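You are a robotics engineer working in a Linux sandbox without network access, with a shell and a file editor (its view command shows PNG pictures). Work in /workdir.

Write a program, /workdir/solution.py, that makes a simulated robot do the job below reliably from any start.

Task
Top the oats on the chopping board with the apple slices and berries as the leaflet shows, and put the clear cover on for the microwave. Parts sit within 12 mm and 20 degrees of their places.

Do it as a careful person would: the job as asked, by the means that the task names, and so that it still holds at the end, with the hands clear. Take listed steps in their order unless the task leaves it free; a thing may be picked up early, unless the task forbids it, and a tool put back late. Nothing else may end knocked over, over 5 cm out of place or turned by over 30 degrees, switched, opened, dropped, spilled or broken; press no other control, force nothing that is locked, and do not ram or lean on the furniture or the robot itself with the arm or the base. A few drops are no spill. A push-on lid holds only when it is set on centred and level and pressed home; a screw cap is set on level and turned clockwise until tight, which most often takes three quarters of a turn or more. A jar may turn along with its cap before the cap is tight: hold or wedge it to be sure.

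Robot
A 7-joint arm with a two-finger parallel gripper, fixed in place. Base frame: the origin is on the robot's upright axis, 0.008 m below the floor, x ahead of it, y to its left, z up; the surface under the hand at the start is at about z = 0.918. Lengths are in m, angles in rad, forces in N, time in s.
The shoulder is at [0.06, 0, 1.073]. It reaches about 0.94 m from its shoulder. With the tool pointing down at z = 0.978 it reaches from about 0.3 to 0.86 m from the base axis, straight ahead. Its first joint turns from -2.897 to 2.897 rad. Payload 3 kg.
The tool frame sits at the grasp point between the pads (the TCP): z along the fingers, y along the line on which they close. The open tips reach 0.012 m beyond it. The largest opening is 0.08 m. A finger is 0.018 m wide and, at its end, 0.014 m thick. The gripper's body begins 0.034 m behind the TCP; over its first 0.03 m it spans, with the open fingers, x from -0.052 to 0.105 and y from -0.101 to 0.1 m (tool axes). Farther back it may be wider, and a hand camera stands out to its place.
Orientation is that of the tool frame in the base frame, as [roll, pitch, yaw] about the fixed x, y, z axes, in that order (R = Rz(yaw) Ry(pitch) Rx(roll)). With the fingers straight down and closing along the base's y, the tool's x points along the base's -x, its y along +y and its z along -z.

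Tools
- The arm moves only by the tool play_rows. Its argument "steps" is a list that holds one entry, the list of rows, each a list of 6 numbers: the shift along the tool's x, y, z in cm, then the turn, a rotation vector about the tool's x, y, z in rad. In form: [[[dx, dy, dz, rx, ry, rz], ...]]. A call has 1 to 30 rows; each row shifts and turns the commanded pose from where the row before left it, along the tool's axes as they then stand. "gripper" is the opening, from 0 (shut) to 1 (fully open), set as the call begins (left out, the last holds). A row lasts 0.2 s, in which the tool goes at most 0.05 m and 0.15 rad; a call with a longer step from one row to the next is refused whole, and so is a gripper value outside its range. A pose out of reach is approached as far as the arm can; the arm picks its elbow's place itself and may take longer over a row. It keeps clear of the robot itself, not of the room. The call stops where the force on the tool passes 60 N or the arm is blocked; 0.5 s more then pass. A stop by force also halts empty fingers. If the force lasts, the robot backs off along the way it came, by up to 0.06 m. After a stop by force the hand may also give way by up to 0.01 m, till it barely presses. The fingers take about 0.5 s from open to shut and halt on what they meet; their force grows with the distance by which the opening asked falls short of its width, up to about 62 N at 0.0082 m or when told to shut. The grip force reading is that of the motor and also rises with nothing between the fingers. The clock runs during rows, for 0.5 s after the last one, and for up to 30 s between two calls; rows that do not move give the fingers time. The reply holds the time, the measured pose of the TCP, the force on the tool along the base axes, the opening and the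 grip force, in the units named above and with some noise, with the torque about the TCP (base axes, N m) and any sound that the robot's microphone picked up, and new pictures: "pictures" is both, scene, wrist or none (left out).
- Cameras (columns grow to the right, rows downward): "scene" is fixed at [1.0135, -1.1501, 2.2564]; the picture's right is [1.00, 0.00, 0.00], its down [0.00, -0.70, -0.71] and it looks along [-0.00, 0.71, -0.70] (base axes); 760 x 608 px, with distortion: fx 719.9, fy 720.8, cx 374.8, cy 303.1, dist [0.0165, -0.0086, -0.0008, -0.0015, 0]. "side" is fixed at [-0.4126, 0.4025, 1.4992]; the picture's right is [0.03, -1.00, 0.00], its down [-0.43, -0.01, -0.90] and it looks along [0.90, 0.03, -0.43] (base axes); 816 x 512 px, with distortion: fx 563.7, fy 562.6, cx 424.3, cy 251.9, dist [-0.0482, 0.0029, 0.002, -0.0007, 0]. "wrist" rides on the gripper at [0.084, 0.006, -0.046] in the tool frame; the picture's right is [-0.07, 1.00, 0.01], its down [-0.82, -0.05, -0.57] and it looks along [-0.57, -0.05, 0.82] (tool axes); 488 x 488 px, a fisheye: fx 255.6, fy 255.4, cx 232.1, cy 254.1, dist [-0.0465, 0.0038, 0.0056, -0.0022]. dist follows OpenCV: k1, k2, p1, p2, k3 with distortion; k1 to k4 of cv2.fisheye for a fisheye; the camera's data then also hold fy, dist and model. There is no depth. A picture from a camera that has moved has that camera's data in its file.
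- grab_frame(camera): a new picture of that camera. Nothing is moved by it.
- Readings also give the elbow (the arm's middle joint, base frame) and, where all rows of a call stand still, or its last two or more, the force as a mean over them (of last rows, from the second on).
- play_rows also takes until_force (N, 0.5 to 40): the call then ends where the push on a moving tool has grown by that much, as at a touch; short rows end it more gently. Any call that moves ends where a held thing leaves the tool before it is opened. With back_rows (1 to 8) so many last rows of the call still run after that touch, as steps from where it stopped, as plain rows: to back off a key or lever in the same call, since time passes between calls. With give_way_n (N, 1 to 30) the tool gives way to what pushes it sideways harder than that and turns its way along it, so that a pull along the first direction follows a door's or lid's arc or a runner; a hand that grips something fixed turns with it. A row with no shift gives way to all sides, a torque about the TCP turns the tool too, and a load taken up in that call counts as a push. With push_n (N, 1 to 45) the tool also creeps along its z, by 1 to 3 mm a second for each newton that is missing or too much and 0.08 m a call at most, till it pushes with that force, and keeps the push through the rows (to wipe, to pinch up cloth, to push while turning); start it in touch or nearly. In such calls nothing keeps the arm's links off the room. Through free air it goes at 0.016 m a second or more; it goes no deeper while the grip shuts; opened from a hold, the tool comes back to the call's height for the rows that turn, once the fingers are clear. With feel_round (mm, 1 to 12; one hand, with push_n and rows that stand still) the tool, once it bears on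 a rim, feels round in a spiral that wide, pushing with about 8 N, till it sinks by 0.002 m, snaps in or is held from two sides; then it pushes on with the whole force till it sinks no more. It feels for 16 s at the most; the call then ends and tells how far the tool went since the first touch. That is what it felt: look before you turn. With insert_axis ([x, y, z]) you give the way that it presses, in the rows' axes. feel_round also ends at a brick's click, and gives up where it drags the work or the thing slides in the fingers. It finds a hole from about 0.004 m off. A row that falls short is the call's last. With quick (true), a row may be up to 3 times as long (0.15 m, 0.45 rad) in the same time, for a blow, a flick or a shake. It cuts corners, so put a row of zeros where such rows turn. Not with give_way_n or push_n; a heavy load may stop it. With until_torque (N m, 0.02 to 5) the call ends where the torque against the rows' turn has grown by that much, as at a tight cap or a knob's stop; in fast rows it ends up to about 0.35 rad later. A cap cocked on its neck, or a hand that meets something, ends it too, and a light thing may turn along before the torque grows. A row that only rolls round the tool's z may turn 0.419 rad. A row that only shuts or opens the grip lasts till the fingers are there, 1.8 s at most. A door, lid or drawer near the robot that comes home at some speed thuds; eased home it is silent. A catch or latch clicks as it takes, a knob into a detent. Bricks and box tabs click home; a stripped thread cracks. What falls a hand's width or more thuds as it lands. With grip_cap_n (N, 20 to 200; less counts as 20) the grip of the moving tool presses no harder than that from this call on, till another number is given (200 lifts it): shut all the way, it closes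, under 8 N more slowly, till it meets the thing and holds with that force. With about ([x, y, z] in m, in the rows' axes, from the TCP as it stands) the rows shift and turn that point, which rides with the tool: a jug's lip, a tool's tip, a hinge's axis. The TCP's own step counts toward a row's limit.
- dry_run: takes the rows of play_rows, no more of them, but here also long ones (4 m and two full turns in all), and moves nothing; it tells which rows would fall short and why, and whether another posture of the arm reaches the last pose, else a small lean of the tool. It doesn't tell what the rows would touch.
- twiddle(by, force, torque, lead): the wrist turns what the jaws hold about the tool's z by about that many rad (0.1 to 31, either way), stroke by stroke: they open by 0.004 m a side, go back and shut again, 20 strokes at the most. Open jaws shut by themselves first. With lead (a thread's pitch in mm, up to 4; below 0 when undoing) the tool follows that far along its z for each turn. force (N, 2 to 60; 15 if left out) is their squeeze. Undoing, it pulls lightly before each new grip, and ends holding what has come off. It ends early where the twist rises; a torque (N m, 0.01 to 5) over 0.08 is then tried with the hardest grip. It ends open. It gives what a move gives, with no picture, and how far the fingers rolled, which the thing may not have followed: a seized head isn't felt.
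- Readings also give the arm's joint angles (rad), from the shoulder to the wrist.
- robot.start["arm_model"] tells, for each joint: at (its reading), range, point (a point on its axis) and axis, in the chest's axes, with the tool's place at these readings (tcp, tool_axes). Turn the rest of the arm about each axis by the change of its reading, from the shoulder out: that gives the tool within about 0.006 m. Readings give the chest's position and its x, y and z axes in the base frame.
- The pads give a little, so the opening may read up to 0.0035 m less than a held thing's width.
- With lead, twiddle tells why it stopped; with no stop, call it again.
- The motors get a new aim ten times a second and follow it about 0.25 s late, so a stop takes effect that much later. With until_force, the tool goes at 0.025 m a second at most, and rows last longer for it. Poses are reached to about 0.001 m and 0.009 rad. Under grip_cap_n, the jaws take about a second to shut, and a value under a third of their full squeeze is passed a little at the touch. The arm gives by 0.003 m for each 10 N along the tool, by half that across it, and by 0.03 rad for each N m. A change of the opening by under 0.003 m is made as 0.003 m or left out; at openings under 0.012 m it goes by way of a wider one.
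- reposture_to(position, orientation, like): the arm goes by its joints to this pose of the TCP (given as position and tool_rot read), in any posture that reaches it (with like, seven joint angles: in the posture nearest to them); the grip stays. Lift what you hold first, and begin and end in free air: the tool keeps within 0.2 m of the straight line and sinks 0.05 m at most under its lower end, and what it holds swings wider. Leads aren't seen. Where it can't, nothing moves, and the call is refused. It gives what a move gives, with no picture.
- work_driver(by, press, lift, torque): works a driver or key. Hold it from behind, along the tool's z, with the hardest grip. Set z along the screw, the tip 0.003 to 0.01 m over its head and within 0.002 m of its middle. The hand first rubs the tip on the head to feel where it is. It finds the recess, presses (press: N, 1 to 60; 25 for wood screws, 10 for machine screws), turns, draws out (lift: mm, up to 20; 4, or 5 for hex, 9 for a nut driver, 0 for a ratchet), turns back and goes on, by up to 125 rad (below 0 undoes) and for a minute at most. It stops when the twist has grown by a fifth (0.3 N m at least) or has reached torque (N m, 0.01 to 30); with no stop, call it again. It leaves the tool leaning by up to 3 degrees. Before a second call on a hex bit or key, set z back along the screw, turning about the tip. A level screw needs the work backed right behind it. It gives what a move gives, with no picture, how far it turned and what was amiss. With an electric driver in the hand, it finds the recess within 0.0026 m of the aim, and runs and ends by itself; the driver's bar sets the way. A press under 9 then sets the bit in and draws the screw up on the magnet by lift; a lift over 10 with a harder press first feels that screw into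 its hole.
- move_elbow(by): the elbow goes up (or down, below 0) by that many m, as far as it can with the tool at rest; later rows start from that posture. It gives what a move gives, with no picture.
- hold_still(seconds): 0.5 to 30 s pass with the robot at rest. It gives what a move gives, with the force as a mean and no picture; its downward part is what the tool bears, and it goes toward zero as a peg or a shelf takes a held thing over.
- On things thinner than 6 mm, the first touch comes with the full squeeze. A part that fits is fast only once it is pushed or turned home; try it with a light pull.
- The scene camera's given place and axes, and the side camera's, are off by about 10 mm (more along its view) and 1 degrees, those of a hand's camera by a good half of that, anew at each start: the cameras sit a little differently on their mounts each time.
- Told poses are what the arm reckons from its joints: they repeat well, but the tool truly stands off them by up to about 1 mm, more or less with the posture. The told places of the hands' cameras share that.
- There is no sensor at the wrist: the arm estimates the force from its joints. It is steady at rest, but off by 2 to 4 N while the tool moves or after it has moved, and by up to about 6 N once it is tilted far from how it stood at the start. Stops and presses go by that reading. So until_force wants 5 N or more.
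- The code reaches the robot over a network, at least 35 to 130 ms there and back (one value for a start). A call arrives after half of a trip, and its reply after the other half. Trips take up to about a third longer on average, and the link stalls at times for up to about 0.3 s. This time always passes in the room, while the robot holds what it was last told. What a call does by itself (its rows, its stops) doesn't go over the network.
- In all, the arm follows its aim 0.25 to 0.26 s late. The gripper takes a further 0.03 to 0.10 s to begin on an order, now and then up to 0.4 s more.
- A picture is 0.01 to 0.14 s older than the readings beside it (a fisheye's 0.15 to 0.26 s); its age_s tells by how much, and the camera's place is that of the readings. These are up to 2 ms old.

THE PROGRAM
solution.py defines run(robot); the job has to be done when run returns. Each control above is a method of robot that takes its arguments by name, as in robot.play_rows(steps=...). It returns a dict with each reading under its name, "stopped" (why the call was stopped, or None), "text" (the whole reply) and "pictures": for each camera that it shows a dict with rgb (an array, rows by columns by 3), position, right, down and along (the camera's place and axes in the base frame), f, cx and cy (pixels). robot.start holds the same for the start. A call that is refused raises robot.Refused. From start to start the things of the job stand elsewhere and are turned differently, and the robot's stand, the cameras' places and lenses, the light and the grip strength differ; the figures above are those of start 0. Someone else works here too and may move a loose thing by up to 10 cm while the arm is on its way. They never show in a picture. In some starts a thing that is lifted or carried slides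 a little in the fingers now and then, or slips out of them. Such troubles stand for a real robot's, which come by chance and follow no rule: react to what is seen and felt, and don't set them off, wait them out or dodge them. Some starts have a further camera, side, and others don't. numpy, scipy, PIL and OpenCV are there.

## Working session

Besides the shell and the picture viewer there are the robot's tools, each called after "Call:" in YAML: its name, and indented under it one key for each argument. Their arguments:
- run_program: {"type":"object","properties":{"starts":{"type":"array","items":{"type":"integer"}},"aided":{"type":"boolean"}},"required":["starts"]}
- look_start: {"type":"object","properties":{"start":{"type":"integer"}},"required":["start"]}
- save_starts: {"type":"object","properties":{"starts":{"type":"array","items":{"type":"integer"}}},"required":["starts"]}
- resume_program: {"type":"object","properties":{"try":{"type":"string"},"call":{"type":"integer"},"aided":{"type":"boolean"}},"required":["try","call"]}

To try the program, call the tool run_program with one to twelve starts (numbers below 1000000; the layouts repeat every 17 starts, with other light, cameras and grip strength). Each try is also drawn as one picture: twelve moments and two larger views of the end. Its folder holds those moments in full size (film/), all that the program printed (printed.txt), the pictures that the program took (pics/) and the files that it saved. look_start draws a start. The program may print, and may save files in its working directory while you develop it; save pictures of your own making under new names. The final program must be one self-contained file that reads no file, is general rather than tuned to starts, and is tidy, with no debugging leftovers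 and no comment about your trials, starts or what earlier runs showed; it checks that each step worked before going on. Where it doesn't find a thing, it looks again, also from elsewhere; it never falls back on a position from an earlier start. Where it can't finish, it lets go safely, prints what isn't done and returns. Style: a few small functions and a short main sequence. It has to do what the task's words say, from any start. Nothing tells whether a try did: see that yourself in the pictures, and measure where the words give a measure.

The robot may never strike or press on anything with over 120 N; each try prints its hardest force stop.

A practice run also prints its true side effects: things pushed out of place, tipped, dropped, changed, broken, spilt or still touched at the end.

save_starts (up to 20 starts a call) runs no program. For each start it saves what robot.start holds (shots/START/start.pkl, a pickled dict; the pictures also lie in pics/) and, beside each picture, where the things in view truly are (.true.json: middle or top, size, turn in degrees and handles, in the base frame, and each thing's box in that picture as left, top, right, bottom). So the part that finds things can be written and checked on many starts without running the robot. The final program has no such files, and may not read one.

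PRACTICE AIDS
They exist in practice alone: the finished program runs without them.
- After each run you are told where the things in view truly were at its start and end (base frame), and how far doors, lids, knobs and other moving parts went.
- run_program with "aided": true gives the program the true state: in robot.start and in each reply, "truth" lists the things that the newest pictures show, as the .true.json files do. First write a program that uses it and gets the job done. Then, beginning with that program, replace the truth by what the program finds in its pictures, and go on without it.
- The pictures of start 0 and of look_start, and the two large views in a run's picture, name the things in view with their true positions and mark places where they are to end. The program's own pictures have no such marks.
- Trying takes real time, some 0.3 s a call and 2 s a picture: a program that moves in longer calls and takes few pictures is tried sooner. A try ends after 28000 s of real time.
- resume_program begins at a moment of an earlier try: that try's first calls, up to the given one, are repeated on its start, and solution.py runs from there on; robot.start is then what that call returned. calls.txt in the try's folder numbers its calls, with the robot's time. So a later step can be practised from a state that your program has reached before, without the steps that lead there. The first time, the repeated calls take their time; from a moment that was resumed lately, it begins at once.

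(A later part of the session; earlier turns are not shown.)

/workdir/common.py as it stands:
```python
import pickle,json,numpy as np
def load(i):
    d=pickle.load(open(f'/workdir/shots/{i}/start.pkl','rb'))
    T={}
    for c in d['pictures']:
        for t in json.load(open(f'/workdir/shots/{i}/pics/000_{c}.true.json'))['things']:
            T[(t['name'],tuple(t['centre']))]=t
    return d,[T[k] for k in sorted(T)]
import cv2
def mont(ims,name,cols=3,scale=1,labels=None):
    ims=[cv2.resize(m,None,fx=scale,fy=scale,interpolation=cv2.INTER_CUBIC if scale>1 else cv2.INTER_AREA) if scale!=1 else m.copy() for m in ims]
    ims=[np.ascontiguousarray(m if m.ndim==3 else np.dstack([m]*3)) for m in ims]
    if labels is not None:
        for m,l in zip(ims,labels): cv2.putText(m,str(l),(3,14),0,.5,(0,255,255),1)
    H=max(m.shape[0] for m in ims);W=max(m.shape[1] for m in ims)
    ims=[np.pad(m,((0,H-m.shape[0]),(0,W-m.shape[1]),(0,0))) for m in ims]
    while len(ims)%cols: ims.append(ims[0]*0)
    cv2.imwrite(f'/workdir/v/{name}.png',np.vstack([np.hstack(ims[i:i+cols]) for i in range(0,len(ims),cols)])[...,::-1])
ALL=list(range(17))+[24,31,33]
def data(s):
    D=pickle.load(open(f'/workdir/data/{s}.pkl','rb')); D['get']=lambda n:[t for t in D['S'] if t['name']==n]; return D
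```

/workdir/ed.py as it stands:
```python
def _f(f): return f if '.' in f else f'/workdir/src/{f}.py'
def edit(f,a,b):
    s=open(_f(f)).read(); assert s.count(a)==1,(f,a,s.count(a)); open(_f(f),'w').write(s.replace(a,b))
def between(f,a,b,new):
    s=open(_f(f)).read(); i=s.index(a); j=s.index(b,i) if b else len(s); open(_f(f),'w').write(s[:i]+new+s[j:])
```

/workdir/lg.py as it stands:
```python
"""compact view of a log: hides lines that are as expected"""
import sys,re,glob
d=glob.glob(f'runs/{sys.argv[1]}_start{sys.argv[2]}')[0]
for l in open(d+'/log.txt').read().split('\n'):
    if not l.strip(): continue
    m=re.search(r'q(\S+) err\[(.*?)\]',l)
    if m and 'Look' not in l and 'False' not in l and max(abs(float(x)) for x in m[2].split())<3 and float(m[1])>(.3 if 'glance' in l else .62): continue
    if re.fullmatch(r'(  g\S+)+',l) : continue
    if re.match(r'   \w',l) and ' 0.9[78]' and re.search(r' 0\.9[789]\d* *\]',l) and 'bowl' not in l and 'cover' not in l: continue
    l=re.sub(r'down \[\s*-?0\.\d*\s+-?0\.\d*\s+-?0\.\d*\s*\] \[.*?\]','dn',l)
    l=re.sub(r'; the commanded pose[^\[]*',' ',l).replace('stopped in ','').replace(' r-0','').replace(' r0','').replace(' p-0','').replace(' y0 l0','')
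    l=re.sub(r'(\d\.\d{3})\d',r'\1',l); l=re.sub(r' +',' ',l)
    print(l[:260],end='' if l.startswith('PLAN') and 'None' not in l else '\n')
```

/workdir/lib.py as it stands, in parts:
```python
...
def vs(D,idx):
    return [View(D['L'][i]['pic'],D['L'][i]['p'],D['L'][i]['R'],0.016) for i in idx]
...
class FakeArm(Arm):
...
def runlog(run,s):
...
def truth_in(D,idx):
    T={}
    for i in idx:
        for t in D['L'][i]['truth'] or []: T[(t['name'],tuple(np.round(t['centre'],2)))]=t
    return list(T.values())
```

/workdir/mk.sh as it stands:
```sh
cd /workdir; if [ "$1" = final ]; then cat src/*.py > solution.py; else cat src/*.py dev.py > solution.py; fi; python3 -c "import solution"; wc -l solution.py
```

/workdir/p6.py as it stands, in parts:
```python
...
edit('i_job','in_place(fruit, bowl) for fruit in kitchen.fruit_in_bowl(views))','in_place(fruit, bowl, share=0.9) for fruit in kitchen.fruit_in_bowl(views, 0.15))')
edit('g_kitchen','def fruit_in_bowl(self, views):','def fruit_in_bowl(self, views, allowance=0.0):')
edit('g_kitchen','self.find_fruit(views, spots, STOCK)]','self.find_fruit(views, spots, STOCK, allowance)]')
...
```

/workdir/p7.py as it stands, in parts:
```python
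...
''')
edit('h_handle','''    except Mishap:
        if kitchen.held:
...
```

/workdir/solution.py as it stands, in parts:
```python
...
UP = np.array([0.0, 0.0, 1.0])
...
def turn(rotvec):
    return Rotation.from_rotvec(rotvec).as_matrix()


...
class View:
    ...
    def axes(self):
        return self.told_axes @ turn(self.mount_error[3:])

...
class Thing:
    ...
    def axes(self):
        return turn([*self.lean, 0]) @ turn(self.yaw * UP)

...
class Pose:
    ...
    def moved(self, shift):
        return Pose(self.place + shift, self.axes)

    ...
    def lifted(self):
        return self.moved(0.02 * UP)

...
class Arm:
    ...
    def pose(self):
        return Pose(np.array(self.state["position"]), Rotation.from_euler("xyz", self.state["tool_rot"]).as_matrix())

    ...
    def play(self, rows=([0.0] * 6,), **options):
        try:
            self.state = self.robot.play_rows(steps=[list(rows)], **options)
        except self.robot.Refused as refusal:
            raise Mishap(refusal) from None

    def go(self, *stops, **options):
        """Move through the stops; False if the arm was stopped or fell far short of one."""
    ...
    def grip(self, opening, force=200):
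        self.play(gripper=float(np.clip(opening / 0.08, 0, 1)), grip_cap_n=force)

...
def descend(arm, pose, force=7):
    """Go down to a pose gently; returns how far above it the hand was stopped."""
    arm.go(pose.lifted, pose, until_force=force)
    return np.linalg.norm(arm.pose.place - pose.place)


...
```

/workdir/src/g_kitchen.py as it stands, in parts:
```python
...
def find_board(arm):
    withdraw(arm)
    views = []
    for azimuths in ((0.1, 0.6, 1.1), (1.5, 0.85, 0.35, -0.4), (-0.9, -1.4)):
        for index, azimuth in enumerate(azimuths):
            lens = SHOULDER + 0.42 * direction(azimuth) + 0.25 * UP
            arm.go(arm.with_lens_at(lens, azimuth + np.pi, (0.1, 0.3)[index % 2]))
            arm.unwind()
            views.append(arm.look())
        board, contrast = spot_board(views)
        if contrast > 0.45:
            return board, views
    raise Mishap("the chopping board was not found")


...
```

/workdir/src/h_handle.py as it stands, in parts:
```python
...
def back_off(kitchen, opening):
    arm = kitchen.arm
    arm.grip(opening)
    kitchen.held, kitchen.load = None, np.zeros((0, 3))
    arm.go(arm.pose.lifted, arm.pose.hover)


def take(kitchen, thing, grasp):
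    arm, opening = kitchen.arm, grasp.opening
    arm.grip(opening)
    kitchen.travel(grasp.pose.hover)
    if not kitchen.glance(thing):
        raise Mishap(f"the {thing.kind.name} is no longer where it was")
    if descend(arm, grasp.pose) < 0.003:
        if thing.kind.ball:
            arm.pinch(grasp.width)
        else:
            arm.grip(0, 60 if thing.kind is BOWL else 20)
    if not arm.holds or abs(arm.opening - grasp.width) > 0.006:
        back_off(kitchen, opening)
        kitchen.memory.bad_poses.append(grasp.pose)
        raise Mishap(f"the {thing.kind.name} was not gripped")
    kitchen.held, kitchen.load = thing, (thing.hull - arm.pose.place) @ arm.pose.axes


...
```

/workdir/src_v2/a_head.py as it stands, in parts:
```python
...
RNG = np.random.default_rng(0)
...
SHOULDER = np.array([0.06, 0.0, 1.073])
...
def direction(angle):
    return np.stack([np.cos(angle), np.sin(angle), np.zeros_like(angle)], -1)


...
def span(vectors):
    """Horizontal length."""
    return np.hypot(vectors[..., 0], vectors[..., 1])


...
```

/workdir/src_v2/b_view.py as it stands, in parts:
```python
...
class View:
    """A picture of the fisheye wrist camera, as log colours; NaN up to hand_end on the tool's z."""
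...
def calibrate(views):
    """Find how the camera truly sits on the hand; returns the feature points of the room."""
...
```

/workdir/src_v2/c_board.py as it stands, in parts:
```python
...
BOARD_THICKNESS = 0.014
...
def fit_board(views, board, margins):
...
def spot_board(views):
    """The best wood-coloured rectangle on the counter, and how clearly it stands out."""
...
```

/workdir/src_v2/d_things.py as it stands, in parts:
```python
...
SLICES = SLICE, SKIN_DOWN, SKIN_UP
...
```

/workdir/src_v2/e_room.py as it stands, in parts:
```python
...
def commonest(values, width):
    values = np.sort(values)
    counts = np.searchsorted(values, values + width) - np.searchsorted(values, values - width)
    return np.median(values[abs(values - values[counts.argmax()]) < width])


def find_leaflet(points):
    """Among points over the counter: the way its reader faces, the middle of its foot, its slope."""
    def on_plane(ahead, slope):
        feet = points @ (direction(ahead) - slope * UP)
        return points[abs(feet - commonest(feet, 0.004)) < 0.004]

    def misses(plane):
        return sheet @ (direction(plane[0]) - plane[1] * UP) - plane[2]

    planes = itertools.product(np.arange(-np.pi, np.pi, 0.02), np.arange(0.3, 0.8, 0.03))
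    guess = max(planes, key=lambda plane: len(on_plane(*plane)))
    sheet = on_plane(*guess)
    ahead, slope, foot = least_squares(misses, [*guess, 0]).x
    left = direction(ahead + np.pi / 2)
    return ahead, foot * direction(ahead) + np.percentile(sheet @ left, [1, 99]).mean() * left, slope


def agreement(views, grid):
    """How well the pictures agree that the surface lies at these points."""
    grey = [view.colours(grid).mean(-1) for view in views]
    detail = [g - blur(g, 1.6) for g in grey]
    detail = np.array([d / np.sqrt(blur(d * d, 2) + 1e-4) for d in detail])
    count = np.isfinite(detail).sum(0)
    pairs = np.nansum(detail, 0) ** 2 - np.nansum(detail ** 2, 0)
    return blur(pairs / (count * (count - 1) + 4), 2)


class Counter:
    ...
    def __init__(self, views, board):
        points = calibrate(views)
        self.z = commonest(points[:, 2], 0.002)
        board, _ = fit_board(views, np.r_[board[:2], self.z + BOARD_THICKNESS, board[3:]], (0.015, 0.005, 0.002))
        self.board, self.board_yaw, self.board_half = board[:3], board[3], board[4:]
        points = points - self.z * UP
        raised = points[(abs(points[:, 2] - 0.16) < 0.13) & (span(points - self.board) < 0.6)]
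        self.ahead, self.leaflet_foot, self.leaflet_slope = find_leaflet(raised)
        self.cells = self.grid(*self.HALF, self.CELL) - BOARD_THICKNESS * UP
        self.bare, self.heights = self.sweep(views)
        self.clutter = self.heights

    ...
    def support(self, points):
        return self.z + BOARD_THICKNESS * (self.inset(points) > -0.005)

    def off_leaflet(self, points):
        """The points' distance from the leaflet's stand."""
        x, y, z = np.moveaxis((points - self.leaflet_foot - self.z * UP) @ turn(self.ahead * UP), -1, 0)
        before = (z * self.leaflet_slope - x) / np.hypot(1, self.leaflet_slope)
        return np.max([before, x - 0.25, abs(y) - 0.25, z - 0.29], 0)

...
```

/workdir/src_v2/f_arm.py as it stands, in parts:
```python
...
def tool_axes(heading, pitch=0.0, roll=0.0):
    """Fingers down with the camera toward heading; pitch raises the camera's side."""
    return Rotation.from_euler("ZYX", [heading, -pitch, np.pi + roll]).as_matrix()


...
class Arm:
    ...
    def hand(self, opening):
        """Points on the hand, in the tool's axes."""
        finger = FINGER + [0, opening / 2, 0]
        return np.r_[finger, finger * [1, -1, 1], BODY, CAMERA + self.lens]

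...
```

```bash
cd /workdir && cat > exp/e14.py <<'E'

def run(robot):
    arm=Arm(robot); P=arm.pose
    def rep(tag):
        arm.play(pictures='wrist'); c=[t for t in arm.state['truth'] if 'slice' in t['name']]
        t=min(c,key=lambda t:np.linalg.norm(t['centre']-arm.pose.place)); d=((t['centre']-arm.pose.place)@arm.pose.axes*1000).round(1)
        print(tag,d,t.get('tilt'),t['yaw'],arm.opening,arm.state['grasp_force'],arm.state['force']); return d[2]<20
    arm.grip(.025); descend(arm,P.moved(-.005*UP),8); rep('press')
    arm.grip(.031); rep('wider'); arm.go(P.lifted.lifted)
    if not rep('lift'): return
    descend(arm,P.moved(-.005*UP),8); arm.go(arm.pose.moved(.005*P.axes[:,1])); rep('drag'); arm.go(P.lifted.lifted)
    if not rep('lift'): return
    descend(arm,P.moved(-.005*UP),8); arm.play([[0,0,0,0,0,.12],[0,0,0,0,0,-.12],[0,0,0,0,0,-.12],[0,0,0,0,0,.12]]); rep('twist'); arm.go(P.lifted.lifted)
    if not rep('lift'): return
    descend(arm,P); arm.play([[0,0,0,0,.12,0],[0,0,0,0,.12,0],[0,0,0,0,-.12,0],[0,0,0,0,-.12,0]]); rep('rock'); arm.go(P.lifted.lifted)
    if not rep('lift'): return
E
cat src/*.py exp/e14.py > solution.py
```

```text
(no output)
```

Call:
resume_program:
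  try: "027_start108"
  call: 80
  aided: true

```text
start 108: the program ran to its end; ended at 178 s after 26 calls; force stops 0; side effects: none; picture: runs/029_start108/film.png
truly, at the start (base frame, m): oat bowl middle [0.489, 0.421, 0.956], turned -37.0 degrees; apple slice middle [0.61, 0.264, 0.931], turned 77.0 degrees; blackberry middle [0.543, 0.193, 0.92], turned -65.0 degrees; apple slice middle [0.686, 0.426, 0.918], turned -65.0 degrees; blackberry middle [0.378, 0.363, 0.921], turned 115.0 degrees; apple slice middle [0.533, 0.528, 0.931], turned -67.0 degrees; blackberry middle [0.335, 0.399, 0.921], turned -137.0 degrees; raspberry middle [0.747, 0.321, 0.92], turned 16.0 degrees; microwave cover middle [0.361, 0.541, 0.956], turned -35.0 degrees; chopping board middle [0.474, 0.445, 0.916], turned -43.0 degrees
truly, at the end (base frame, m): oat bowl middle [0.477, 0.415, 0.956], turned -37.0 degrees; apple slice middle [0.497, 0.45, 0.984], turned 54.0 degrees; blackberry middle [0.543, 0.193, 0.92], turned -65.0 degrees; apple slice middle [0.686, 0.426, 0.918], turned -65.0 degrees; blackberry middle [0.378, 0.363, 0.921], turned 115.0 degrees; apple slice middle [0.533, 0.528, 0.931], turned -67.0 degrees; blackberry middle [0.335, 0.399, 0.921], turned -137.0 degrees; raspberry middle [0.747, 0.321, 0.92], turned 16.0 degrees; microwave cover middle [0.361, 0.541, 0.956], turned -35.0 degrees; chopping board middle [0.474, 0.445, 0.916], turned -43.0 degrees; spoon middle [0.742, 0.541, 0.918], turned -86.0 degrees; leaflet middle [0.516, 0.738, 1.035], turned -43.0 degrees; apple middle [0.207, 0.616, 0.942], turned -124.0 degrees; quarter-cup measure middle [0.836, 0.302, 0.921], turned 11.0 degrees; breakfast bowl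 middle [0.89, 0.446, 0.943], turned -124.0 degrees
press [-0.7  3.4  6.5] 5 53.0 0.0247 0.2 [2.1, -0.1, 1.5]
wider [-1.2  6.3  6.5] 4 53.0 0.0308 0.0 [1.9, -0.3, 1.1]
lift [-0.5  6.3  7.5] 4 53.0 0.0308 0.0 [0.4, 0.1, 1.4]
drag [-0.3  5.8  7.9] 3 53.0 0.0308 0.1 [3.0, 0.0, 2.3]
lift [-0.2  6.6  7.3] 3 53.0 0.0308 0.1 [3.1, 0.2, -0.3]
twist [-0.6  6.3  7.9] 2 53.0 0.0308 0.0 [1.2, -0.2, 0.3]
lift [-1.1  6.2  8.1] 2 52.0 0.0308 0.0 [2.8, 0.7, -0.2]
rock [-0.1  5.   7.5] 0 54.0 0.0308 0.1 [2.0, 0.8, 0.5]
lift [-0.3  5.1 48.4] 0 54.0 0.0308 0.0 [2.8, 0.6, 1.0]
```

```bash
cd /workdir && cat > exp/e14.py <<'E'

def run(robot):
    arm=Arm(robot); P=arm.pose
    def rep(tag):
        arm.play(pictures='wrist'); c=[t for t in arm.state['truth'] if 'slice' in t['name']]
        t=min(c,key=lambda t:np.linalg.norm(t['centre']-arm.pose.place)); d=((t['centre']-arm.pose.place)@arm.pose.axes*1000).round(1)
        print(tag,d,t.get('tilt'),t['yaw'],arm.opening,arm.state['grasp_force'],arm.state['force']); return d[2]<20
    arm.grip(.025); arm.go(P.lifted.lifted)
    for a in (-.24,.24,-.35,.35):
        arm.grip(0,20); descend(arm,P); arm.grip(.025); arm.go(Pose(P.place,P.axes@turn([0,a,0])),P); rep(f'rock{a}'); arm.go(P.lifted.lifted)
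        if not rep('lift'): return
E
cat src/*.py exp/e14.py > solution.py
```

```text
(no output)
```

Call:
resume_program:
  try: "027_start108"
  call: 80
  aided: true

```text
start 108: the program ran to its end; ended at 170 s after 20 calls; force stops 0; side effects: none; picture: runs/030_start108/film.png
truly, at the start (base frame, m): oat bowl middle [0.489, 0.421, 0.956], turned -37.0 degrees; apple slice middle [0.61, 0.264, 0.931], turned 77.0 degrees; blackberry middle [0.543, 0.193, 0.92], turned -65.0 degrees; apple slice middle [0.686, 0.426, 0.918], turned -65.0 degrees; blackberry middle [0.378, 0.363, 0.921], turned 115.0 degrees; apple slice middle [0.533, 0.528, 0.931], turned -67.0 degrees; blackberry middle [0.335, 0.399, 0.921], turned -137.0 degrees; raspberry middle [0.747, 0.321, 0.92], turned 16.0 degrees; microwave cover middle [0.361, 0.541, 0.956], turned -35.0 degrees; chopping board middle [0.474, 0.445, 0.916], turned -43.0 degrees
truly, at the end (base frame, m): oat bowl middle [0.478, 0.412, 0.956], turned -39.0 degrees; apple slice middle [0.501, 0.448, 0.984], turned 51.0 degrees; blackberry middle [0.543, 0.193, 0.92], turned -65.0 degrees; apple slice middle [0.686, 0.426, 0.918], turned -65.0 degrees; blackberry middle [0.378, 0.363, 0.921], turned 115.0 degrees; apple slice middle [0.533, 0.528, 0.931], turned -67.0 degrees; blackberry middle [0.335, 0.399, 0.921], turned -137.0 degrees; raspberry middle [0.747, 0.321, 0.92], turned 16.0 degrees; microwave cover middle [0.361, 0.541, 0.956], turned -35.0 degrees; chopping board middle [0.474, 0.445, 0.916], turned -43.0 degrees; spoon middle [0.742, 0.541, 0.918], turned -86.0 degrees; leaflet middle [0.516, 0.738, 1.035], turned -43.0 degrees; apple middle [0.207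, 0.616, 0.942], turned -124.0 degrees; quarter-cup measure middle [0.836, 0.302, 0.921], turned 11.0 degrees; breakfast bowl middle [0.89, 0.446, 0.943], turned -124.0 degrees
rock-0.24 [-0.2  3.8  7.9] 0 49.0 0.0254 0.1 [2.1, -0.2, 0.9]
lift [-0.1  4.1  8. ] 0 50.0 0.0254 0.2 [2.5, -0.3, -0.2]
rock0.24 [-0.7  0.3  8.7] 0 51.0 0.025 0.1 [2.8, -1.0, 0.6]
lift [-1.2  1.  47.8] 0 51.0 0.025 0.1 [1.3, -0.4, 1.0]
```

```bash
cd /workdir && export OMP_NUM_THREADS=1 OPENBLAS_NUM_THREADS=1; cat > t21.py <<'E'
from lib import *
for r,s in [('026',x) for x in (102,104,105,106,109,110)]+[('027',x) for x in (103,107,108,112,113,114,115,117)]:
    D=runlog(r,s); idx=list(range(D['surveys'][0][-1]+1)); V=vs(D,idx); P=calibrate(V); z=commonest(P[:,2],.002); P=P-z*UP
    T=truth_in(D,idx); L=[t for t in T if t['name']=='leaflet'][0]; B=np.array([t for t in T if 'board' in t['name']][0]['centre'])
    raised=P[(abs(P[:,2]-.16)<.13)&(span(P-B)<.6)]; a,foot,sl=find_leaflet(raised)
    left=direction(a+np.pi/2); sheet=raised[abs((raised-foot)@(direction(a)-sl*UP))<.004]; y=(sheet-L['centre'])@left
    print(s,L['size'],len(sheet),np.percentile(y,[0,1,3,97,99,100]),'mid',((foot-L['centre'])@left).round(3),'foot',((foot-L['centre'])@direction(a)).round(3),'slope',round(sl,3),'yawerr',round(np.degrees(a)-90-L['yaw'],1))
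E
python3 t21.py; python3 lg.py 027 117 | grep -vE "^ (apple|black|bowl|cover)" | cut -c1-200
```

```text
102 [0.413, 0.189, 0.261] 513 [-0.2   -0.179 -0.174  0.148  0.155  0.182] mid -0.012 foot -0.098 slope 0.565 yawerr 0.4
104 [0.443, 0.203, 0.28] 435 [-0.645 -0.195 -0.191  0.121  0.167  0.198] mid -0.014 foot -0.104 slope 0.568 yawerr 0.5
105 [0.43, 0.197, 0.271] 733 [-0.619 -0.189 -0.181  0.161  0.172  0.202] mid -0.01 foot -0.102 slope 0.573 yawerr 0.5
106 [0.439, 0.201, 0.277] 427 [-0.193 -0.188 -0.184  0.157  0.172  0.181] mid -0.008 foot -0.105 slope 0.578 yawerr 0.3
109 [0.396, 0.182, 0.25] 444 [-0.174 -0.167 -0.164  0.109  0.133  0.183] mid -0.017 foot -0.094 slope 0.574 yawerr -0.3
110 [0.435, 0.2, 0.275] 492 [-0.609 -0.188 -0.181  0.156  0.173  0.194] mid -0.007 foot -0.104 slope 0.578 yawerr -0.5
103 [0.416, 0.191, 0.262] 364 [-0.673 -0.183 -0.178  0.118  0.156  0.174] mid -0.013 foot -0.099 slope 0.576 yawerr 0.2
107 [0.402, 0.184, 0.254] 688 [-0.181 -0.173 -0.168  0.148  0.164  0.185] mid -0.006 foot -0.096 slope 0.575 yawerr 0.5
108 [0.398, 0.183, 0.252] 463 [-0.175 -0.167 -0.165  0.122  0.144  0.159] mid -0.012 foot -0.094 slope 0.571 yawerr -0.1
112 [0.42, 0.192, 0.265] 414 [-0.184 -0.181 -0.177  0.144  0.167  0.193] mid -0.007 foot -0.1 slope 0.573 yawerr -0.3
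113 [0.414, 0.19, 0.261] 509 [-0.179 -0.175 -0.174  0.134  0.153  0.163] mid -0.01 foot -0.098 slope 0.567 yawerr -0.4
114 [0.421, 0.193, 0.266] 534 [-0.185 -0.185 -0.177  0.151  0.156  0.186] mid -0.014 foot -0.1 slope 0.572 yawerr -0.3
115 [0.439, 0.201, 0.277] 606 [-0.214 -0.193 -0.188  0.163  0.166  0.2  ] mid -0.014 foot -0.104 slope 0.572 yawerr 0.1
117 [0.418, 0.192, 0.264] 509 [-0.18  -0.176 -0.173  0.149  0.164  0.185] mid -0.006 foot -0.1 slope 0.58 yawerr -0.4
SURVEY 37 0.912 54 
 raspb [0.652 0.532 0.922] q0.89 
PLAN 45 t 88.4 apple slice [0.583 0.301 0.941 ] h-88 w62 wd0.018 sl0.013 c0.00 -> [0.519 0.483 0.995 ] h-129 w5 dn g0.0>17.6@18.8 B dn B g25.0>24.6@0.0
PLAN 77 t 133.7 apple slice [0.618 0.255 0.941 ] h-121 w34 wd0.018 sl0.013 c0.00 -> [0.453 0.458 0.995 ] h171 w-58 dn g0.0>17.6@18.3 B dn B g25.0>24.6@0.1
PLAN 113 t 183.7 apple slice [0.378 0.392 0.937] h25 p32 r6 w155 wd0.018 sl0.013 c0.44 -> [0.507 0.414 0.997] h-69 p9 w68 dn g0.0>18.1@17.3 B dn B g25.0>24.9@0.0
PLAN 150 t 240.6 raspberry None
PLAN 159 t 257.0 blackberry [0.632 0.422 0.941 ] h-15 w129 wd0.022 sl0.013 c0.01 -> [0.612 0.329 0.942 ] h-15 w134 dn g28.0>27.9@0.1 g25.5>24.9@0.0 g22.5>22.1@1.3 dn g25.0>25.1@0.0
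PLAN 194 t 303.5 raspberry None
Looking again: the hand cannot get at the raspberry.
SURVEY 229 0.911 53 
 raspb [0.653 0.532 0.921] q0.89 
PLAN 235 t 395.1 raspberry None
Looking again: the hand cannot get at the raspberry.
SURVEY 272 0.911 54 
 raspb [0.653 0.532 0.921] q0.88 
PLAN 280 t 492.9 raspberry None
Looking again: the hand cannot get at the raspberry.
SURVEY 315 0.911 54 
 raspb [0.653 0.532 0.922 ] q0.89 
PLAN 322 t 586.2 raspberry None
PLAN 323 t 586.2 bowl [0.567 0.440 0.994] h-99 r-11 w40 wd0.004 sl0.018 c0.00 -> [0.559 0.425 0.994] h-99 r-11 w41 g22.0>22.1@0.1 B down [-1. -0.2 0.3] [0.5, -0.9, -0.2] g0.0>4.1@48.0 g22.0>22.0@0.1
PLAN 361 t 644.0 raspberry [0.651 0.527 0.928] h-105 p-17 w33 wd0.021 sl0.013 c1.16 -> [0.491 0.427 0.996] h-77 p-17 w58 dn g27.0>27.0@0.1 g24.6>23.9@0.0 g21.5>21.1@0.7 g26.1>26.2@0.0 g23.8>23.2@0.0 g
PLAN 401 t 704.0 blackberry [0.702 0.381 0.940] h-90 w59 wd0.022 sl0.013 c0.01 -> [0.472 0.477 0.994] h-69 w62 dn g28.0>27.4@0.1 g25.0>24.5@0.0 g22.1>21.8@1.3 B dn B g25.0>24.8@0.1
PLAN 435 t 754.9 blackberry [0.612 0.329 0.940] h-75 w74 wd0.022 sl0.013 c0.01 -> [0.461 0.402 0.994] h-129 w6 dn g28.0>27.9@0.1 g25.5>24.8@0.1 g22.4>22.0@0.9 B dn B g25.0>25.1@0.1
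PLAN 469 t 805.5 blackberry [0.542 0.243 0.926] h-105 w48 wd0.022 sl0.013 c0.00 -> [0.532 0.428 0.994] h-9 w129 dn g28.0>28.0@0.0 g25.6>25.1@0.1 g22.7>22.1@0.6 g27.1>27.2@0.0 g24.8>24.1@0.1 STOP 481 r
 g21.7>21.4@1.3 B dn B g25.0>25.3@0.0
PLAN 509 t 859.6 cover [0.334 0.588 0.986] h-75 w40 wd0.028 sl0.02 c0.00 -> [0.488 0.436 1.047] h-84 w50 dn g0.0>25.9@18.8 B dn g35.0>34.9@0.1
 m168 black [0.532 0.428 0.989] q0.60 err[ 0.4 -1.3 -0.5] tilt129
 m168 black [0.461 0.401 0.989] q0.49 err[ 0.4 -1.8 -0.5] tilt0
 m168 black [0.472 0.477 0.989] q0.36 err[ 0.5 -0.6 -0.5] tilt0The oats are topped and covered.
```

```bash
cd /workdir && export OMP_NUM_THREADS=1 OPENBLAS_NUM_THREADS=1 && python3 lg.py 027 114 | grep -vE "^ (black|bowl|cover)" | cut -c1-250 | head -14; cat > t22.py <<'E'
from lib import *
for r,s in [('027',114)]+[('026',x) for x in (102,104,105,106,109,110)]+[('027',x) for x in (103,107,108,112,113,115,117)]:
    D=runlog(r,s); idx=list(range(D['surveys'][0][-1]+1)); V=vs(D,idx); View.mount_error=np.zeros(6); b,c=spot_board(V[:D['surveys'][0][0]]); P=calibrate(V); z=commonest(P[:,2],.002)
    b,q=fit_board(V,np.r_[b[:2],z+BOARD_THICKNESS,b[3:]],(.015,.005,.002))
    T=truth_in(D,idx); B=[t for t in T if 'board' in t['name']][0]
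    print(s,round(c,2),round(q,2),((b[:3]-B['centre'])@turn(b[3]*UP)*1000).round(1),'half',((b[4:]-np.array(B['size'][:2])/2)*1000).round(1),'top',round((z+BOARD_THICKNESS-B['centre'][2]-B['size'][2]/2)*1000,1),B['size'][2],'yaw',round((np.degrees(b[3])-B['yaw']+90)%180-90,1))
E
python3 t22.py
```

```text
SURVEY 36 0.901 49 
 raspb [0.701 0.493 0.925] q0.86 
 apple [0.653 0.302 0.909] y63 l0 q0.95 
 apple [0.685 0.380 0.923] y110 l0 q0.93 
 apple [0.476 0.461 0.923] y241 l0 q0.90 
PLAN 43 t 90.8 apple slice [0.685 0.380 0.930] h-70 w78 wd0.018 sl0.013 c0.01 -> [0.574 0.519 0.984] h127 w-98 dn g0.0>17.8@14.0 B dn B g25.0>24.8@0.1
PLAN 81 t 142.0 apple slice [0.660 0.3 0.916] h-28 w126 wd0.046 sl0.013 c0.23 -> [0.669 0.390 0.931] h-0 w147 STOP 90 row 1: the force on the tool changed by as much as was asked [0.660, 0.300, 0.928] [0.3, 0.9, -0.4] 0.058 0.1
 down [ 0.3 0.8 12.6] [0.3, 0.9, -0.4] g59.0>58.8@0.1Looking again: the apple slice was not gripped.
SURVEY 130 0.901 48 
 raspb [0.701 0.493 0.925] q0.86 
 apple [0.624 0.247 0.909] y60 l0 q0.95 
 apple [0.476 0.461 0.923] y241 l0 q0.90 
PLAN 143 t 264.0 apple slice [0.624 0.248 0.916] h-120 p-9 w36 wd0.018 sl0.013 c0.08 -> [0.565 0.589 0.984] h-113 p-9 w18 dn g0.0>17.8@13.4 B dn B g25.0>24.8@0.1
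PLAN 181 t 314.5 apple slice [0.475 0.460 0.933 ] h-119 p-17 w13 wd0.018 sl0.013 c0.35 -> [0.507 0.546 0.987 ] h-173 p-17 w-44 dn g0.0>17.8@18.3 B dn B g25.0>24.4@0.1
114 0.7 0.54 [-0.4  0.6  7.2] half [0.2 1.4] top 0.2 0.014 yaw 0.3
102 0.69 0.64 [-0.5  1.2  6.2] half [-0.1  0.7] top -1.3 0.015 yaw 0.1
104 0.79 0.58 [-0.9  2.4  7.2] half [-0.8  2. ] top 0.7 0.013 yaw -0.3
105 0.71 0.5 [-0.1  1.5  7.4] half [-0.9  0.8] top 0.9 0.013 yaw -0.2
106 0.72 0.53 [-0.9  0.4  7.2] half [-1.   0.7] top 0.2 0.014 yaw 0.2
109 0.81 0.6 [-0.9  0.6  7.5] half [-0.2  1.1] top 0.5 0.014 yaw 0.1
110 0.75 0.6 [-0.1 -0.6  6.9] half [0.3 1. ] top -0.6 0.015 yaw -0.5
103 0.84 0.57 [-0.   1.   6.5] half [0.8 1.3] top -1.0 0.015 yaw -0.4
107 0.77 0.57 [-0.7  1.5  7.1] half [0.1 1.5] top -0.4 0.015 yaw 0.3
108 0.8 0.59 [-0.1 -0.2  7.1] half [-0.2  1.2] top 0.6 0.013 yaw -0.1
112 0.71 0.51 [-0.3  0.5  7.2] half [0. 2.] top 0.7 0.013 yaw -0.3
113 0.69 0.51 [-0.9  0.1  6.4] half [-0.4  1.4] top -1.1 0.015 yaw 0.4
115 0.75 0.53 [-0.7  0.9  7.3] half [-0.9  0.7] top 0.8 0.013 yaw 0.2
117 0.66 0.51 [-0.6  0.9  7. ] half [-0.1  1.1] top 0.0 0.014 yaw 0.2
```

```bash
cd /workdir && export OMP_NUM_THREADS=1 OPENBLAS_NUM_THREADS=1 && cat > t23.py <<'E'
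from lib import *
D=runlog('027',114); idx=[i for i,l in enumerate(D['L']) if 74<l['n']<100]
for i in idx:
    l=D['L'][i]; print(i,l['n'],l['tag'][-1],[(t['name'][:3],t['centre'],t['yaw']) for t in l['truth'] if ('slice' in t['name'] and t['centre'][1]<.35) or 'board' in t['name']])
B=[t for t in truth_in(D,idx) if 'board' in t['name']][0]
P=Pose(np.array([.660,.3,.928]),tool_axes(np.radians(-28))); H=FakeArm().hand(.059); H=H[H[:,2]>.01]; W=P.place+H@P.axes.T
print((np.array(B['size'][:2])/2-abs(((W-B['centre'])@turn(np.radians(B['yaw'])*UP))[:,:2])).min(1).max())
E
python3 t23.py
```

```text
27 76 look_round [('app', [0.653, 0.304, 0.909], 62.0)]
28 80 look_round [('app', [0.653, 0.304, 0.909], 62.0), ('cho', [0.512, 0.53, 0.908], -41.0)]
29 88 glance [('app', [0.653, 0.304, 0.909], 62.0), ('cho', [0.512, 0.53, 0.908], -41.0)]
30 96 find_board [('app', [0.625, 0.249, 0.909], 60.0)]
31 98 find_board [('app', [0.625, 0.249, 0.909], 60.0), ('cho', [0.512, 0.53, 0.908], -41.0)]
-0.005535893093761707
```

```bash
cd /workdir && cat > p.py <<'E'
from ed import *
edit('g_kitchen','''    for azimuths in ((0.1, 0.6, 1.1), (1.5, 0.85, 0.35, -0.4), (-0.9, -1.4)):
''','''    for azimuths, enough in (((0.1, 0.6, 1.1), 0.45), ((1.5, 0.85, 0.35, -0.4), 0.3), ((-0.9, -1.4), 0.15)):
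''')
edit('g_kitchen','''            lens = SHOULDER + 0.42 * direction(azimuth) + 0.25 * UP
''','''            lens = SHOULDER + RNG.uniform(0.39, 0.45) * direction(azimuth) + 0.25 * UP
''')
edit('g_kitchen','contrast > 0.45','contrast > enough')
edit('e_room','''"""Among points over the counter: the way its reader faces, the middle of its foot, its slope."""''','''"""From points over the counter: the way its reader faces, its foot's middle, half width and slope."""''')
between('e_room','''    return ahead, foot * direction(ahead) +''','''

def agreement''','''    printed = sheet @ left
    ends = np.percentile(printed[abs(printed - np.median(printed)) < 0.35], [1, 99]) + [-0.035, 0.065]
    return ahead, foot * direction(ahead) + ends.mean() * left, max(np.ptp(ends) / 2, 0.205), slope
''')
edit('e_room','self.ahead, self.leaflet_foot, self.leaflet_slope =','self.ahead, self.leaflet_foot, self.leaflet_half, self.leaflet_slope =')
edit('e_room','abs(y) - 0.25,','abs(y) - self.leaflet_half,')
edit('h_handle','''def take(kitchen, thing, grasp):''','''def let_go(kitchen, grasp):
    """Open and back off. A slice can cling to a pad: feel for it, and rock it off on its support."""
    arm, pose, kind = kitchen.arm, kitchen.arm.pose, kitchen.held.kind
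    opening = grasp.width + (0.003 if kind.ball else 0.007)
    for angle in (0.24, -0.24, 0.3, -0.3) if kind in SLICES else ():
        arm.grip(opening)
        arm.go(pose.lifted, pose.lifted.moved(-0.02 * pose.axes[:, 2]))
        arm.grip(0, 20)
        if not arm.holds:
            break
        descend(arm, pose)
        arm.grip(opening)
        arm.go(Pose(pose.place, pose.axes @ turn([0, angle, 0])), pose, until_force=7)
    back_off(kitchen, opening, pose)


def take(kitchen, thing, grasp):''')
E
python3 p.py; grep -n "back_off" src/*.py
```

```text
src/h_handle.py:113:def back_off(kitchen, opening):
src/h_handle.py:133:    back_off(kitchen, opening, pose)
src/h_handle.py:148:        back_off(kitchen, opening)
src/h_handle.py:193:            back_off(kitchen, grasp.width + (0.003 if thing.kind.ball else 0.007))
src/h_handle.py:262:    back_off(kitchen, grasp.opening)
```

```bash
cd /workdir && python3 - <<'E'
from ed import *
edit('h_handle','back_off(kitchen, opening, pose)','back_off(kitchen, opening)')
E
rm -f data/counter*.pkl; sh mk.sh
```

```text
1414 solution.py
```

Call:
run_program:
  starts: [111,116,117,118]
  aided: true

```text
start 111: the program ran to its end; ended at 1951 s after 1052 calls; force stops 0; side effects: none; picture: runs/031_start111/film.png
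truly, at the start (base frame, m): oat bowl middle [0.493, 0.544, 0.966], turned -47.0 degrees; apple slice middle [0.45, 0.425, 0.94], turned -20.0 degrees; blackberry middle [0.62, 0.502, 0.943], turned 130.0 degrees; apple slice middle [0.654, 0.545, 0.94], turned -47.0 degrees; blackberry middle [0.427, 0.657, 0.943], turned -31.0 degrees; apple slice middle [0.497, 0.363, 0.94], turned -69.0 degrees; blackberry middle [0.586, 0.487, 0.943], turned -34.0 degrees; raspberry middle [0.586, 0.579, 0.943], turned 167.0 degrees; microwave cover middle [0.285, 0.615, 0.965], turned -46.0 degrees; apple middle [0.187, 0.731, 0.95], turned -71.0 degrees
truly, at the end (base frame, m): oat bowl middle [0.439, 0.522, 0.966], turned -48.0 degrees; apple slice middle [0.448, 0.482, 0.993], turned -79.0 degrees; blackberry middle [0.43, 0.564, 0.996], turned -173.0 degrees; apple slice middle [0.398, 0.529, 0.993], turned 162.0 degrees; blackberry middle [0.405, 0.492, 0.996], turned -49.0 degrees; apple slice middle [0.47, 0.549, 0.993], turned 42.0 degrees; blackberry middle [0.586, 0.487, 0.943], turned -34.0 degrees; raspberry middle [0.439, 0.519, 0.996], turned 51.0 degrees; microwave cover middle [0.285, 0.615, 0.965], turned -46.0 degrees; chopping board middle [0.462, 0.556, 0.925], turned -42.0 degrees; spoon middle [0.742, 0.656, 0.926], turned -127.0 degrees; quarter-cup measure middle [0.847, 0.447, 0.929], turned 31.0 degrees; small plastic cup middle [0.819, 0.337, 0.936], turned -137.0 degrees; breakfast bowl middle [0.874, 0.599, 0.951], turned -115.0 degrees; leaflet middle [0.539, 0.856, 1.056], turned -42.0 degrees; sifter lid middle [0.97, 0.463, 0.967], turned 173.0 degrees
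truly, parts that move: kitchen scale tare button slides from 0 (shut) to 2 (open) mm: -0 at the start, -0 to -0 on the way, -0 at the end
Looking again: no apple slice was found. / Looking again: the apple slice is not where it was seen. / Looking again: no apple slice was found. / Looking again: the blackberry is no longer where it was. / Looking again: the blackberry is no longer where it was. / Looking again: the blackberry is not where it was seen. / Looking again: the blackberry is not where it was seen. / Looking again: the blackberry is not where it was seen. / Looking again: the bowl was not gripped. / Looking again: the bowl was not gripped. / Looking again: the blackberry is not where it was seen. / Looking again: the blackberry is no longer where it was. / Not in place: blackberry, cover.

start 116: the program ran to its end; ended at 1810 s after 1110 calls; force stops 0; side effects: bk black2 broken; picture: runs/031_start116/film.png
truly, at the start (base frame, m): oat bowl middle [0.474, 0.44, 0.947], turned -32.0 degrees; apple slice middle [0.29, 0.42, 0.909], turned 117.0 degrees; blackberry middle [0.564, 0.561, 0.911], turned -101.0 degrees; apple slice middle [0.626, 0.474, 0.908], turned -39.0 degrees; blackberry middle [0.663, 0.341, 0.911], turned -77.0 degrees; apple slice middle [0.485, 0.26, 0.908], turned 33.0 degrees; blackberry middle [0.468, 0.614, 0.911], turned 60.0 degrees; raspberry middle [0.434, 0.637, 0.911], turned -11.0 degrees; microwave cover middle [0.321, 0.58, 0.946], turned 180.0 degrees; apple middle [0.155, 0.628, 0.933], turned -55.0 degrees
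truly, at the end (base frame, m): oat bowl middle [0.427, 0.434, 0.947], turned -34.0 degrees; apple slice middle [0.386, 0.435, 0.974], turned 176.0 degrees; blackberry middle [0.47, 0.431, 0.977], turned -150.0 degrees; apple slice middle [0.446, 0.395, 0.974], turned -63.0 degrees; blackberry middle [0.406, 0.473, 0.978], turned -81.0 degrees; apple slice middle [0.449, 0.466, 0.974], turned 55.0 degrees; blackberry middle [0.398, 0.394, 0.973], turned 70.0 degrees; raspberry middle [0.424, 0.44, 0.977], turned -7.0 degrees; microwave cover middle [0.426, 0.433, 1.005], turned 177.0 degrees; chopping board middle [0.436, 0.474, 0.907], turned -40.0 degrees; leaflet middle [0.49, 0.767, 1.037], turned -40.0 degrees; apple middle [0.155, 0.628, 0.933], turned -55.0 degrees; spoon middle [0.722, 0.582, 0.908], turned -115.0 degrees
truly, parts that move: kitchen scale tare button slides from 0 (shut) to 2 (open) mm: -0 at the start, -0 to -0 on the way, -0 at the end
Looking again: the blackberry was not gripped. / Looking again: the blackberry was not gripped. / Looking again: the blackberry was not gripped. / Looking again: the blackberry was not gripped. / Looking again: the blackberry was not gripped. / Looking again: the blackberry was not gripped. / Looking again: the blackberry was not gripped. / Looking again: the blackberry was not gripped. / Looking again: the blackberry was not gripped. / The oats are topped and covered.

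start 117: the program ran to its end; ended at 969 s after 564 calls; force stops 0; side effects: quarter cup was pushed out of place; picture: runs/031_start117/film.png
truly, at the start (base frame, m): oat bowl middle [0.494, 0.453, 0.96], turned -39.0 degrees; apple slice middle [0.382, 0.396, 0.929], turned 26.0 degrees; blackberry middle [0.632, 0.423, 0.937], turned -135.0 degrees; apple slice middle [0.619, 0.256, 0.934], turned -121.0 degrees; blackberry middle [0.542, 0.244, 0.922], turned 3.0 degrees; apple slice middle [0.584, 0.302, 0.934], turned 92.0 degrees; blackberry middle [0.702, 0.381, 0.937], turned -7.0 degrees; raspberry middle [0.653, 0.533, 0.922], turned -40.0 degrees; microwave cover middle [0.335, 0.588, 0.959], turned 2.0 degrees; chopping board middle [0.491, 0.474, 0.919], turned -39.0 degrees
truly, at the end (base frame, m): oat bowl middle [0.494, 0.453, 0.96], turned -39.0 degrees; apple slice middle [0.51, 0.413, 0.987], turned -69.0 degrees; blackberry middle [0.537, 0.446, 0.99], turned -129.0 degrees; apple slice middle [0.453, 0.458, 0.987], turned 171.0 degrees; blackberry middle [0.468, 0.419, 0.99], turned -6.0 degrees; apple slice middle [0.521, 0.484, 0.987], turned 50.0 degrees; blackberry middle [0.478, 0.494, 0.99], turned 13.0 degrees; raspberry middle [0.491, 0.453, 0.989], turned -103.0 degrees; microwave cover middle [0.494, 0.452, 1.017], turned -7.0 degrees; chopping board middle [0.492, 0.474, 0.919], turned -39.0 degrees; apple middle [0.202, 0.639, 0.944], turned -129.0 degrees; leaflet middle [0.517, 0.758, 1.044], turned -36.0 degrees; quarter-cup measure middle [0.625, 0.297, 0.936], turned 0.0 degrees
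truly, parts that move: kitchen scale tare button slides from 0 (shut) to 2 (open) mm: -0 at the start, -0 to -0 on the way, -0 at the end
Looking again: the apple slice is not where it was seen. / Looking again: the apple slice is not where it was seen. / Looking again: the apple slice is not where it was seen. / Looking again: the apple slice is not where it was seen. / The oats are topped and covered.

start 118: the program ran to its end; ended at 666 s after 439 calls; force stops 0; side effects: none; picture: runs/031_start118/film.png
truly, at the start (base frame, m): oat bowl middle [0.454, 0.211, 0.939], turned -148.0 degrees; apple slice middle [0.417, 0.363, 0.928], turned 38.0 degrees; blackberry middle [0.596, 0.457, 0.932], turned -81.0 degrees; apple slice middle [0.597, 0.52, 0.914], turned 94.0 degrees; blackberry middle [0.526, 0.439, 0.932], turned 28.0 degrees; apple slice middle [0.747, 0.328, 0.915], turned -128.0 degrees; blackberry middle [0.533, 0.592, 0.917], turned 122.0 degrees; raspberry middle [0.62, 0.401, 0.931], turned -82.0 degrees; microwave cover middle [0.358, 0.496, 0.953], turned -83.0 degrees; apple middle [0.204, 0.657, 0.939], turned -164.0 degrees; pot holder middle [0.127, 0.818, 0.909], its own corners [[-0.016, 0.835, 0.91], [0.092, 0.681, 0.909], [0.262, 0.801, 0.909], [0.154, 0.954, 0.91]], 100% lying open; chopping board middle [0.48, 0.459, 0.913], turned -48.0 degrees
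truly, at the end (base frame, m): oat bowl middle [0.572, 0.233, 0.954], turned -145.0 degrees; apple slice middle [0.595, 0.2, 0.981], turned -56.0 degrees; blackberry middle [0.616, 0.237, 0.985], turned -151.0 degrees; apple slice middle [0.531, 0.23, 0.981], turned -176.0 degrees; blackberry middle [0.547, 0.27, 0.985], turned 62.0 degrees; apple slice middle [0.589, 0.269, 0.981], turned -116.0 degrees; blackberry middle [0.552, 0.193, 0.985], turned 142.0 degrees; raspberry middle [0.573, 0.231, 0.984], turned -85.0 degrees; microwave cover middle [0.57, 0.23, 1.012], turned -105.0 degrees; chopping board middle [0.479, 0.459, 0.913], turned -48.0 degrees; spoon middle [0.747, 0.516, 0.914], turned -142.0 degrees; quarter-cup measure middle [0.828, 0.286, 0.917], turned 6.0 degrees; small plastic cup middle [0.82, 0.208, 0.924], turned -136.0 degrees; leaflet middle [0.576, 0.741, 1.04], turned -48.0 degrees
truly, parts that move: kitchen scale tare button slides from 0 (shut) to 2 (open) mm: -0 at the start, -0 to -0 on the way, -0 at the end
The oats are topped and covered.
```

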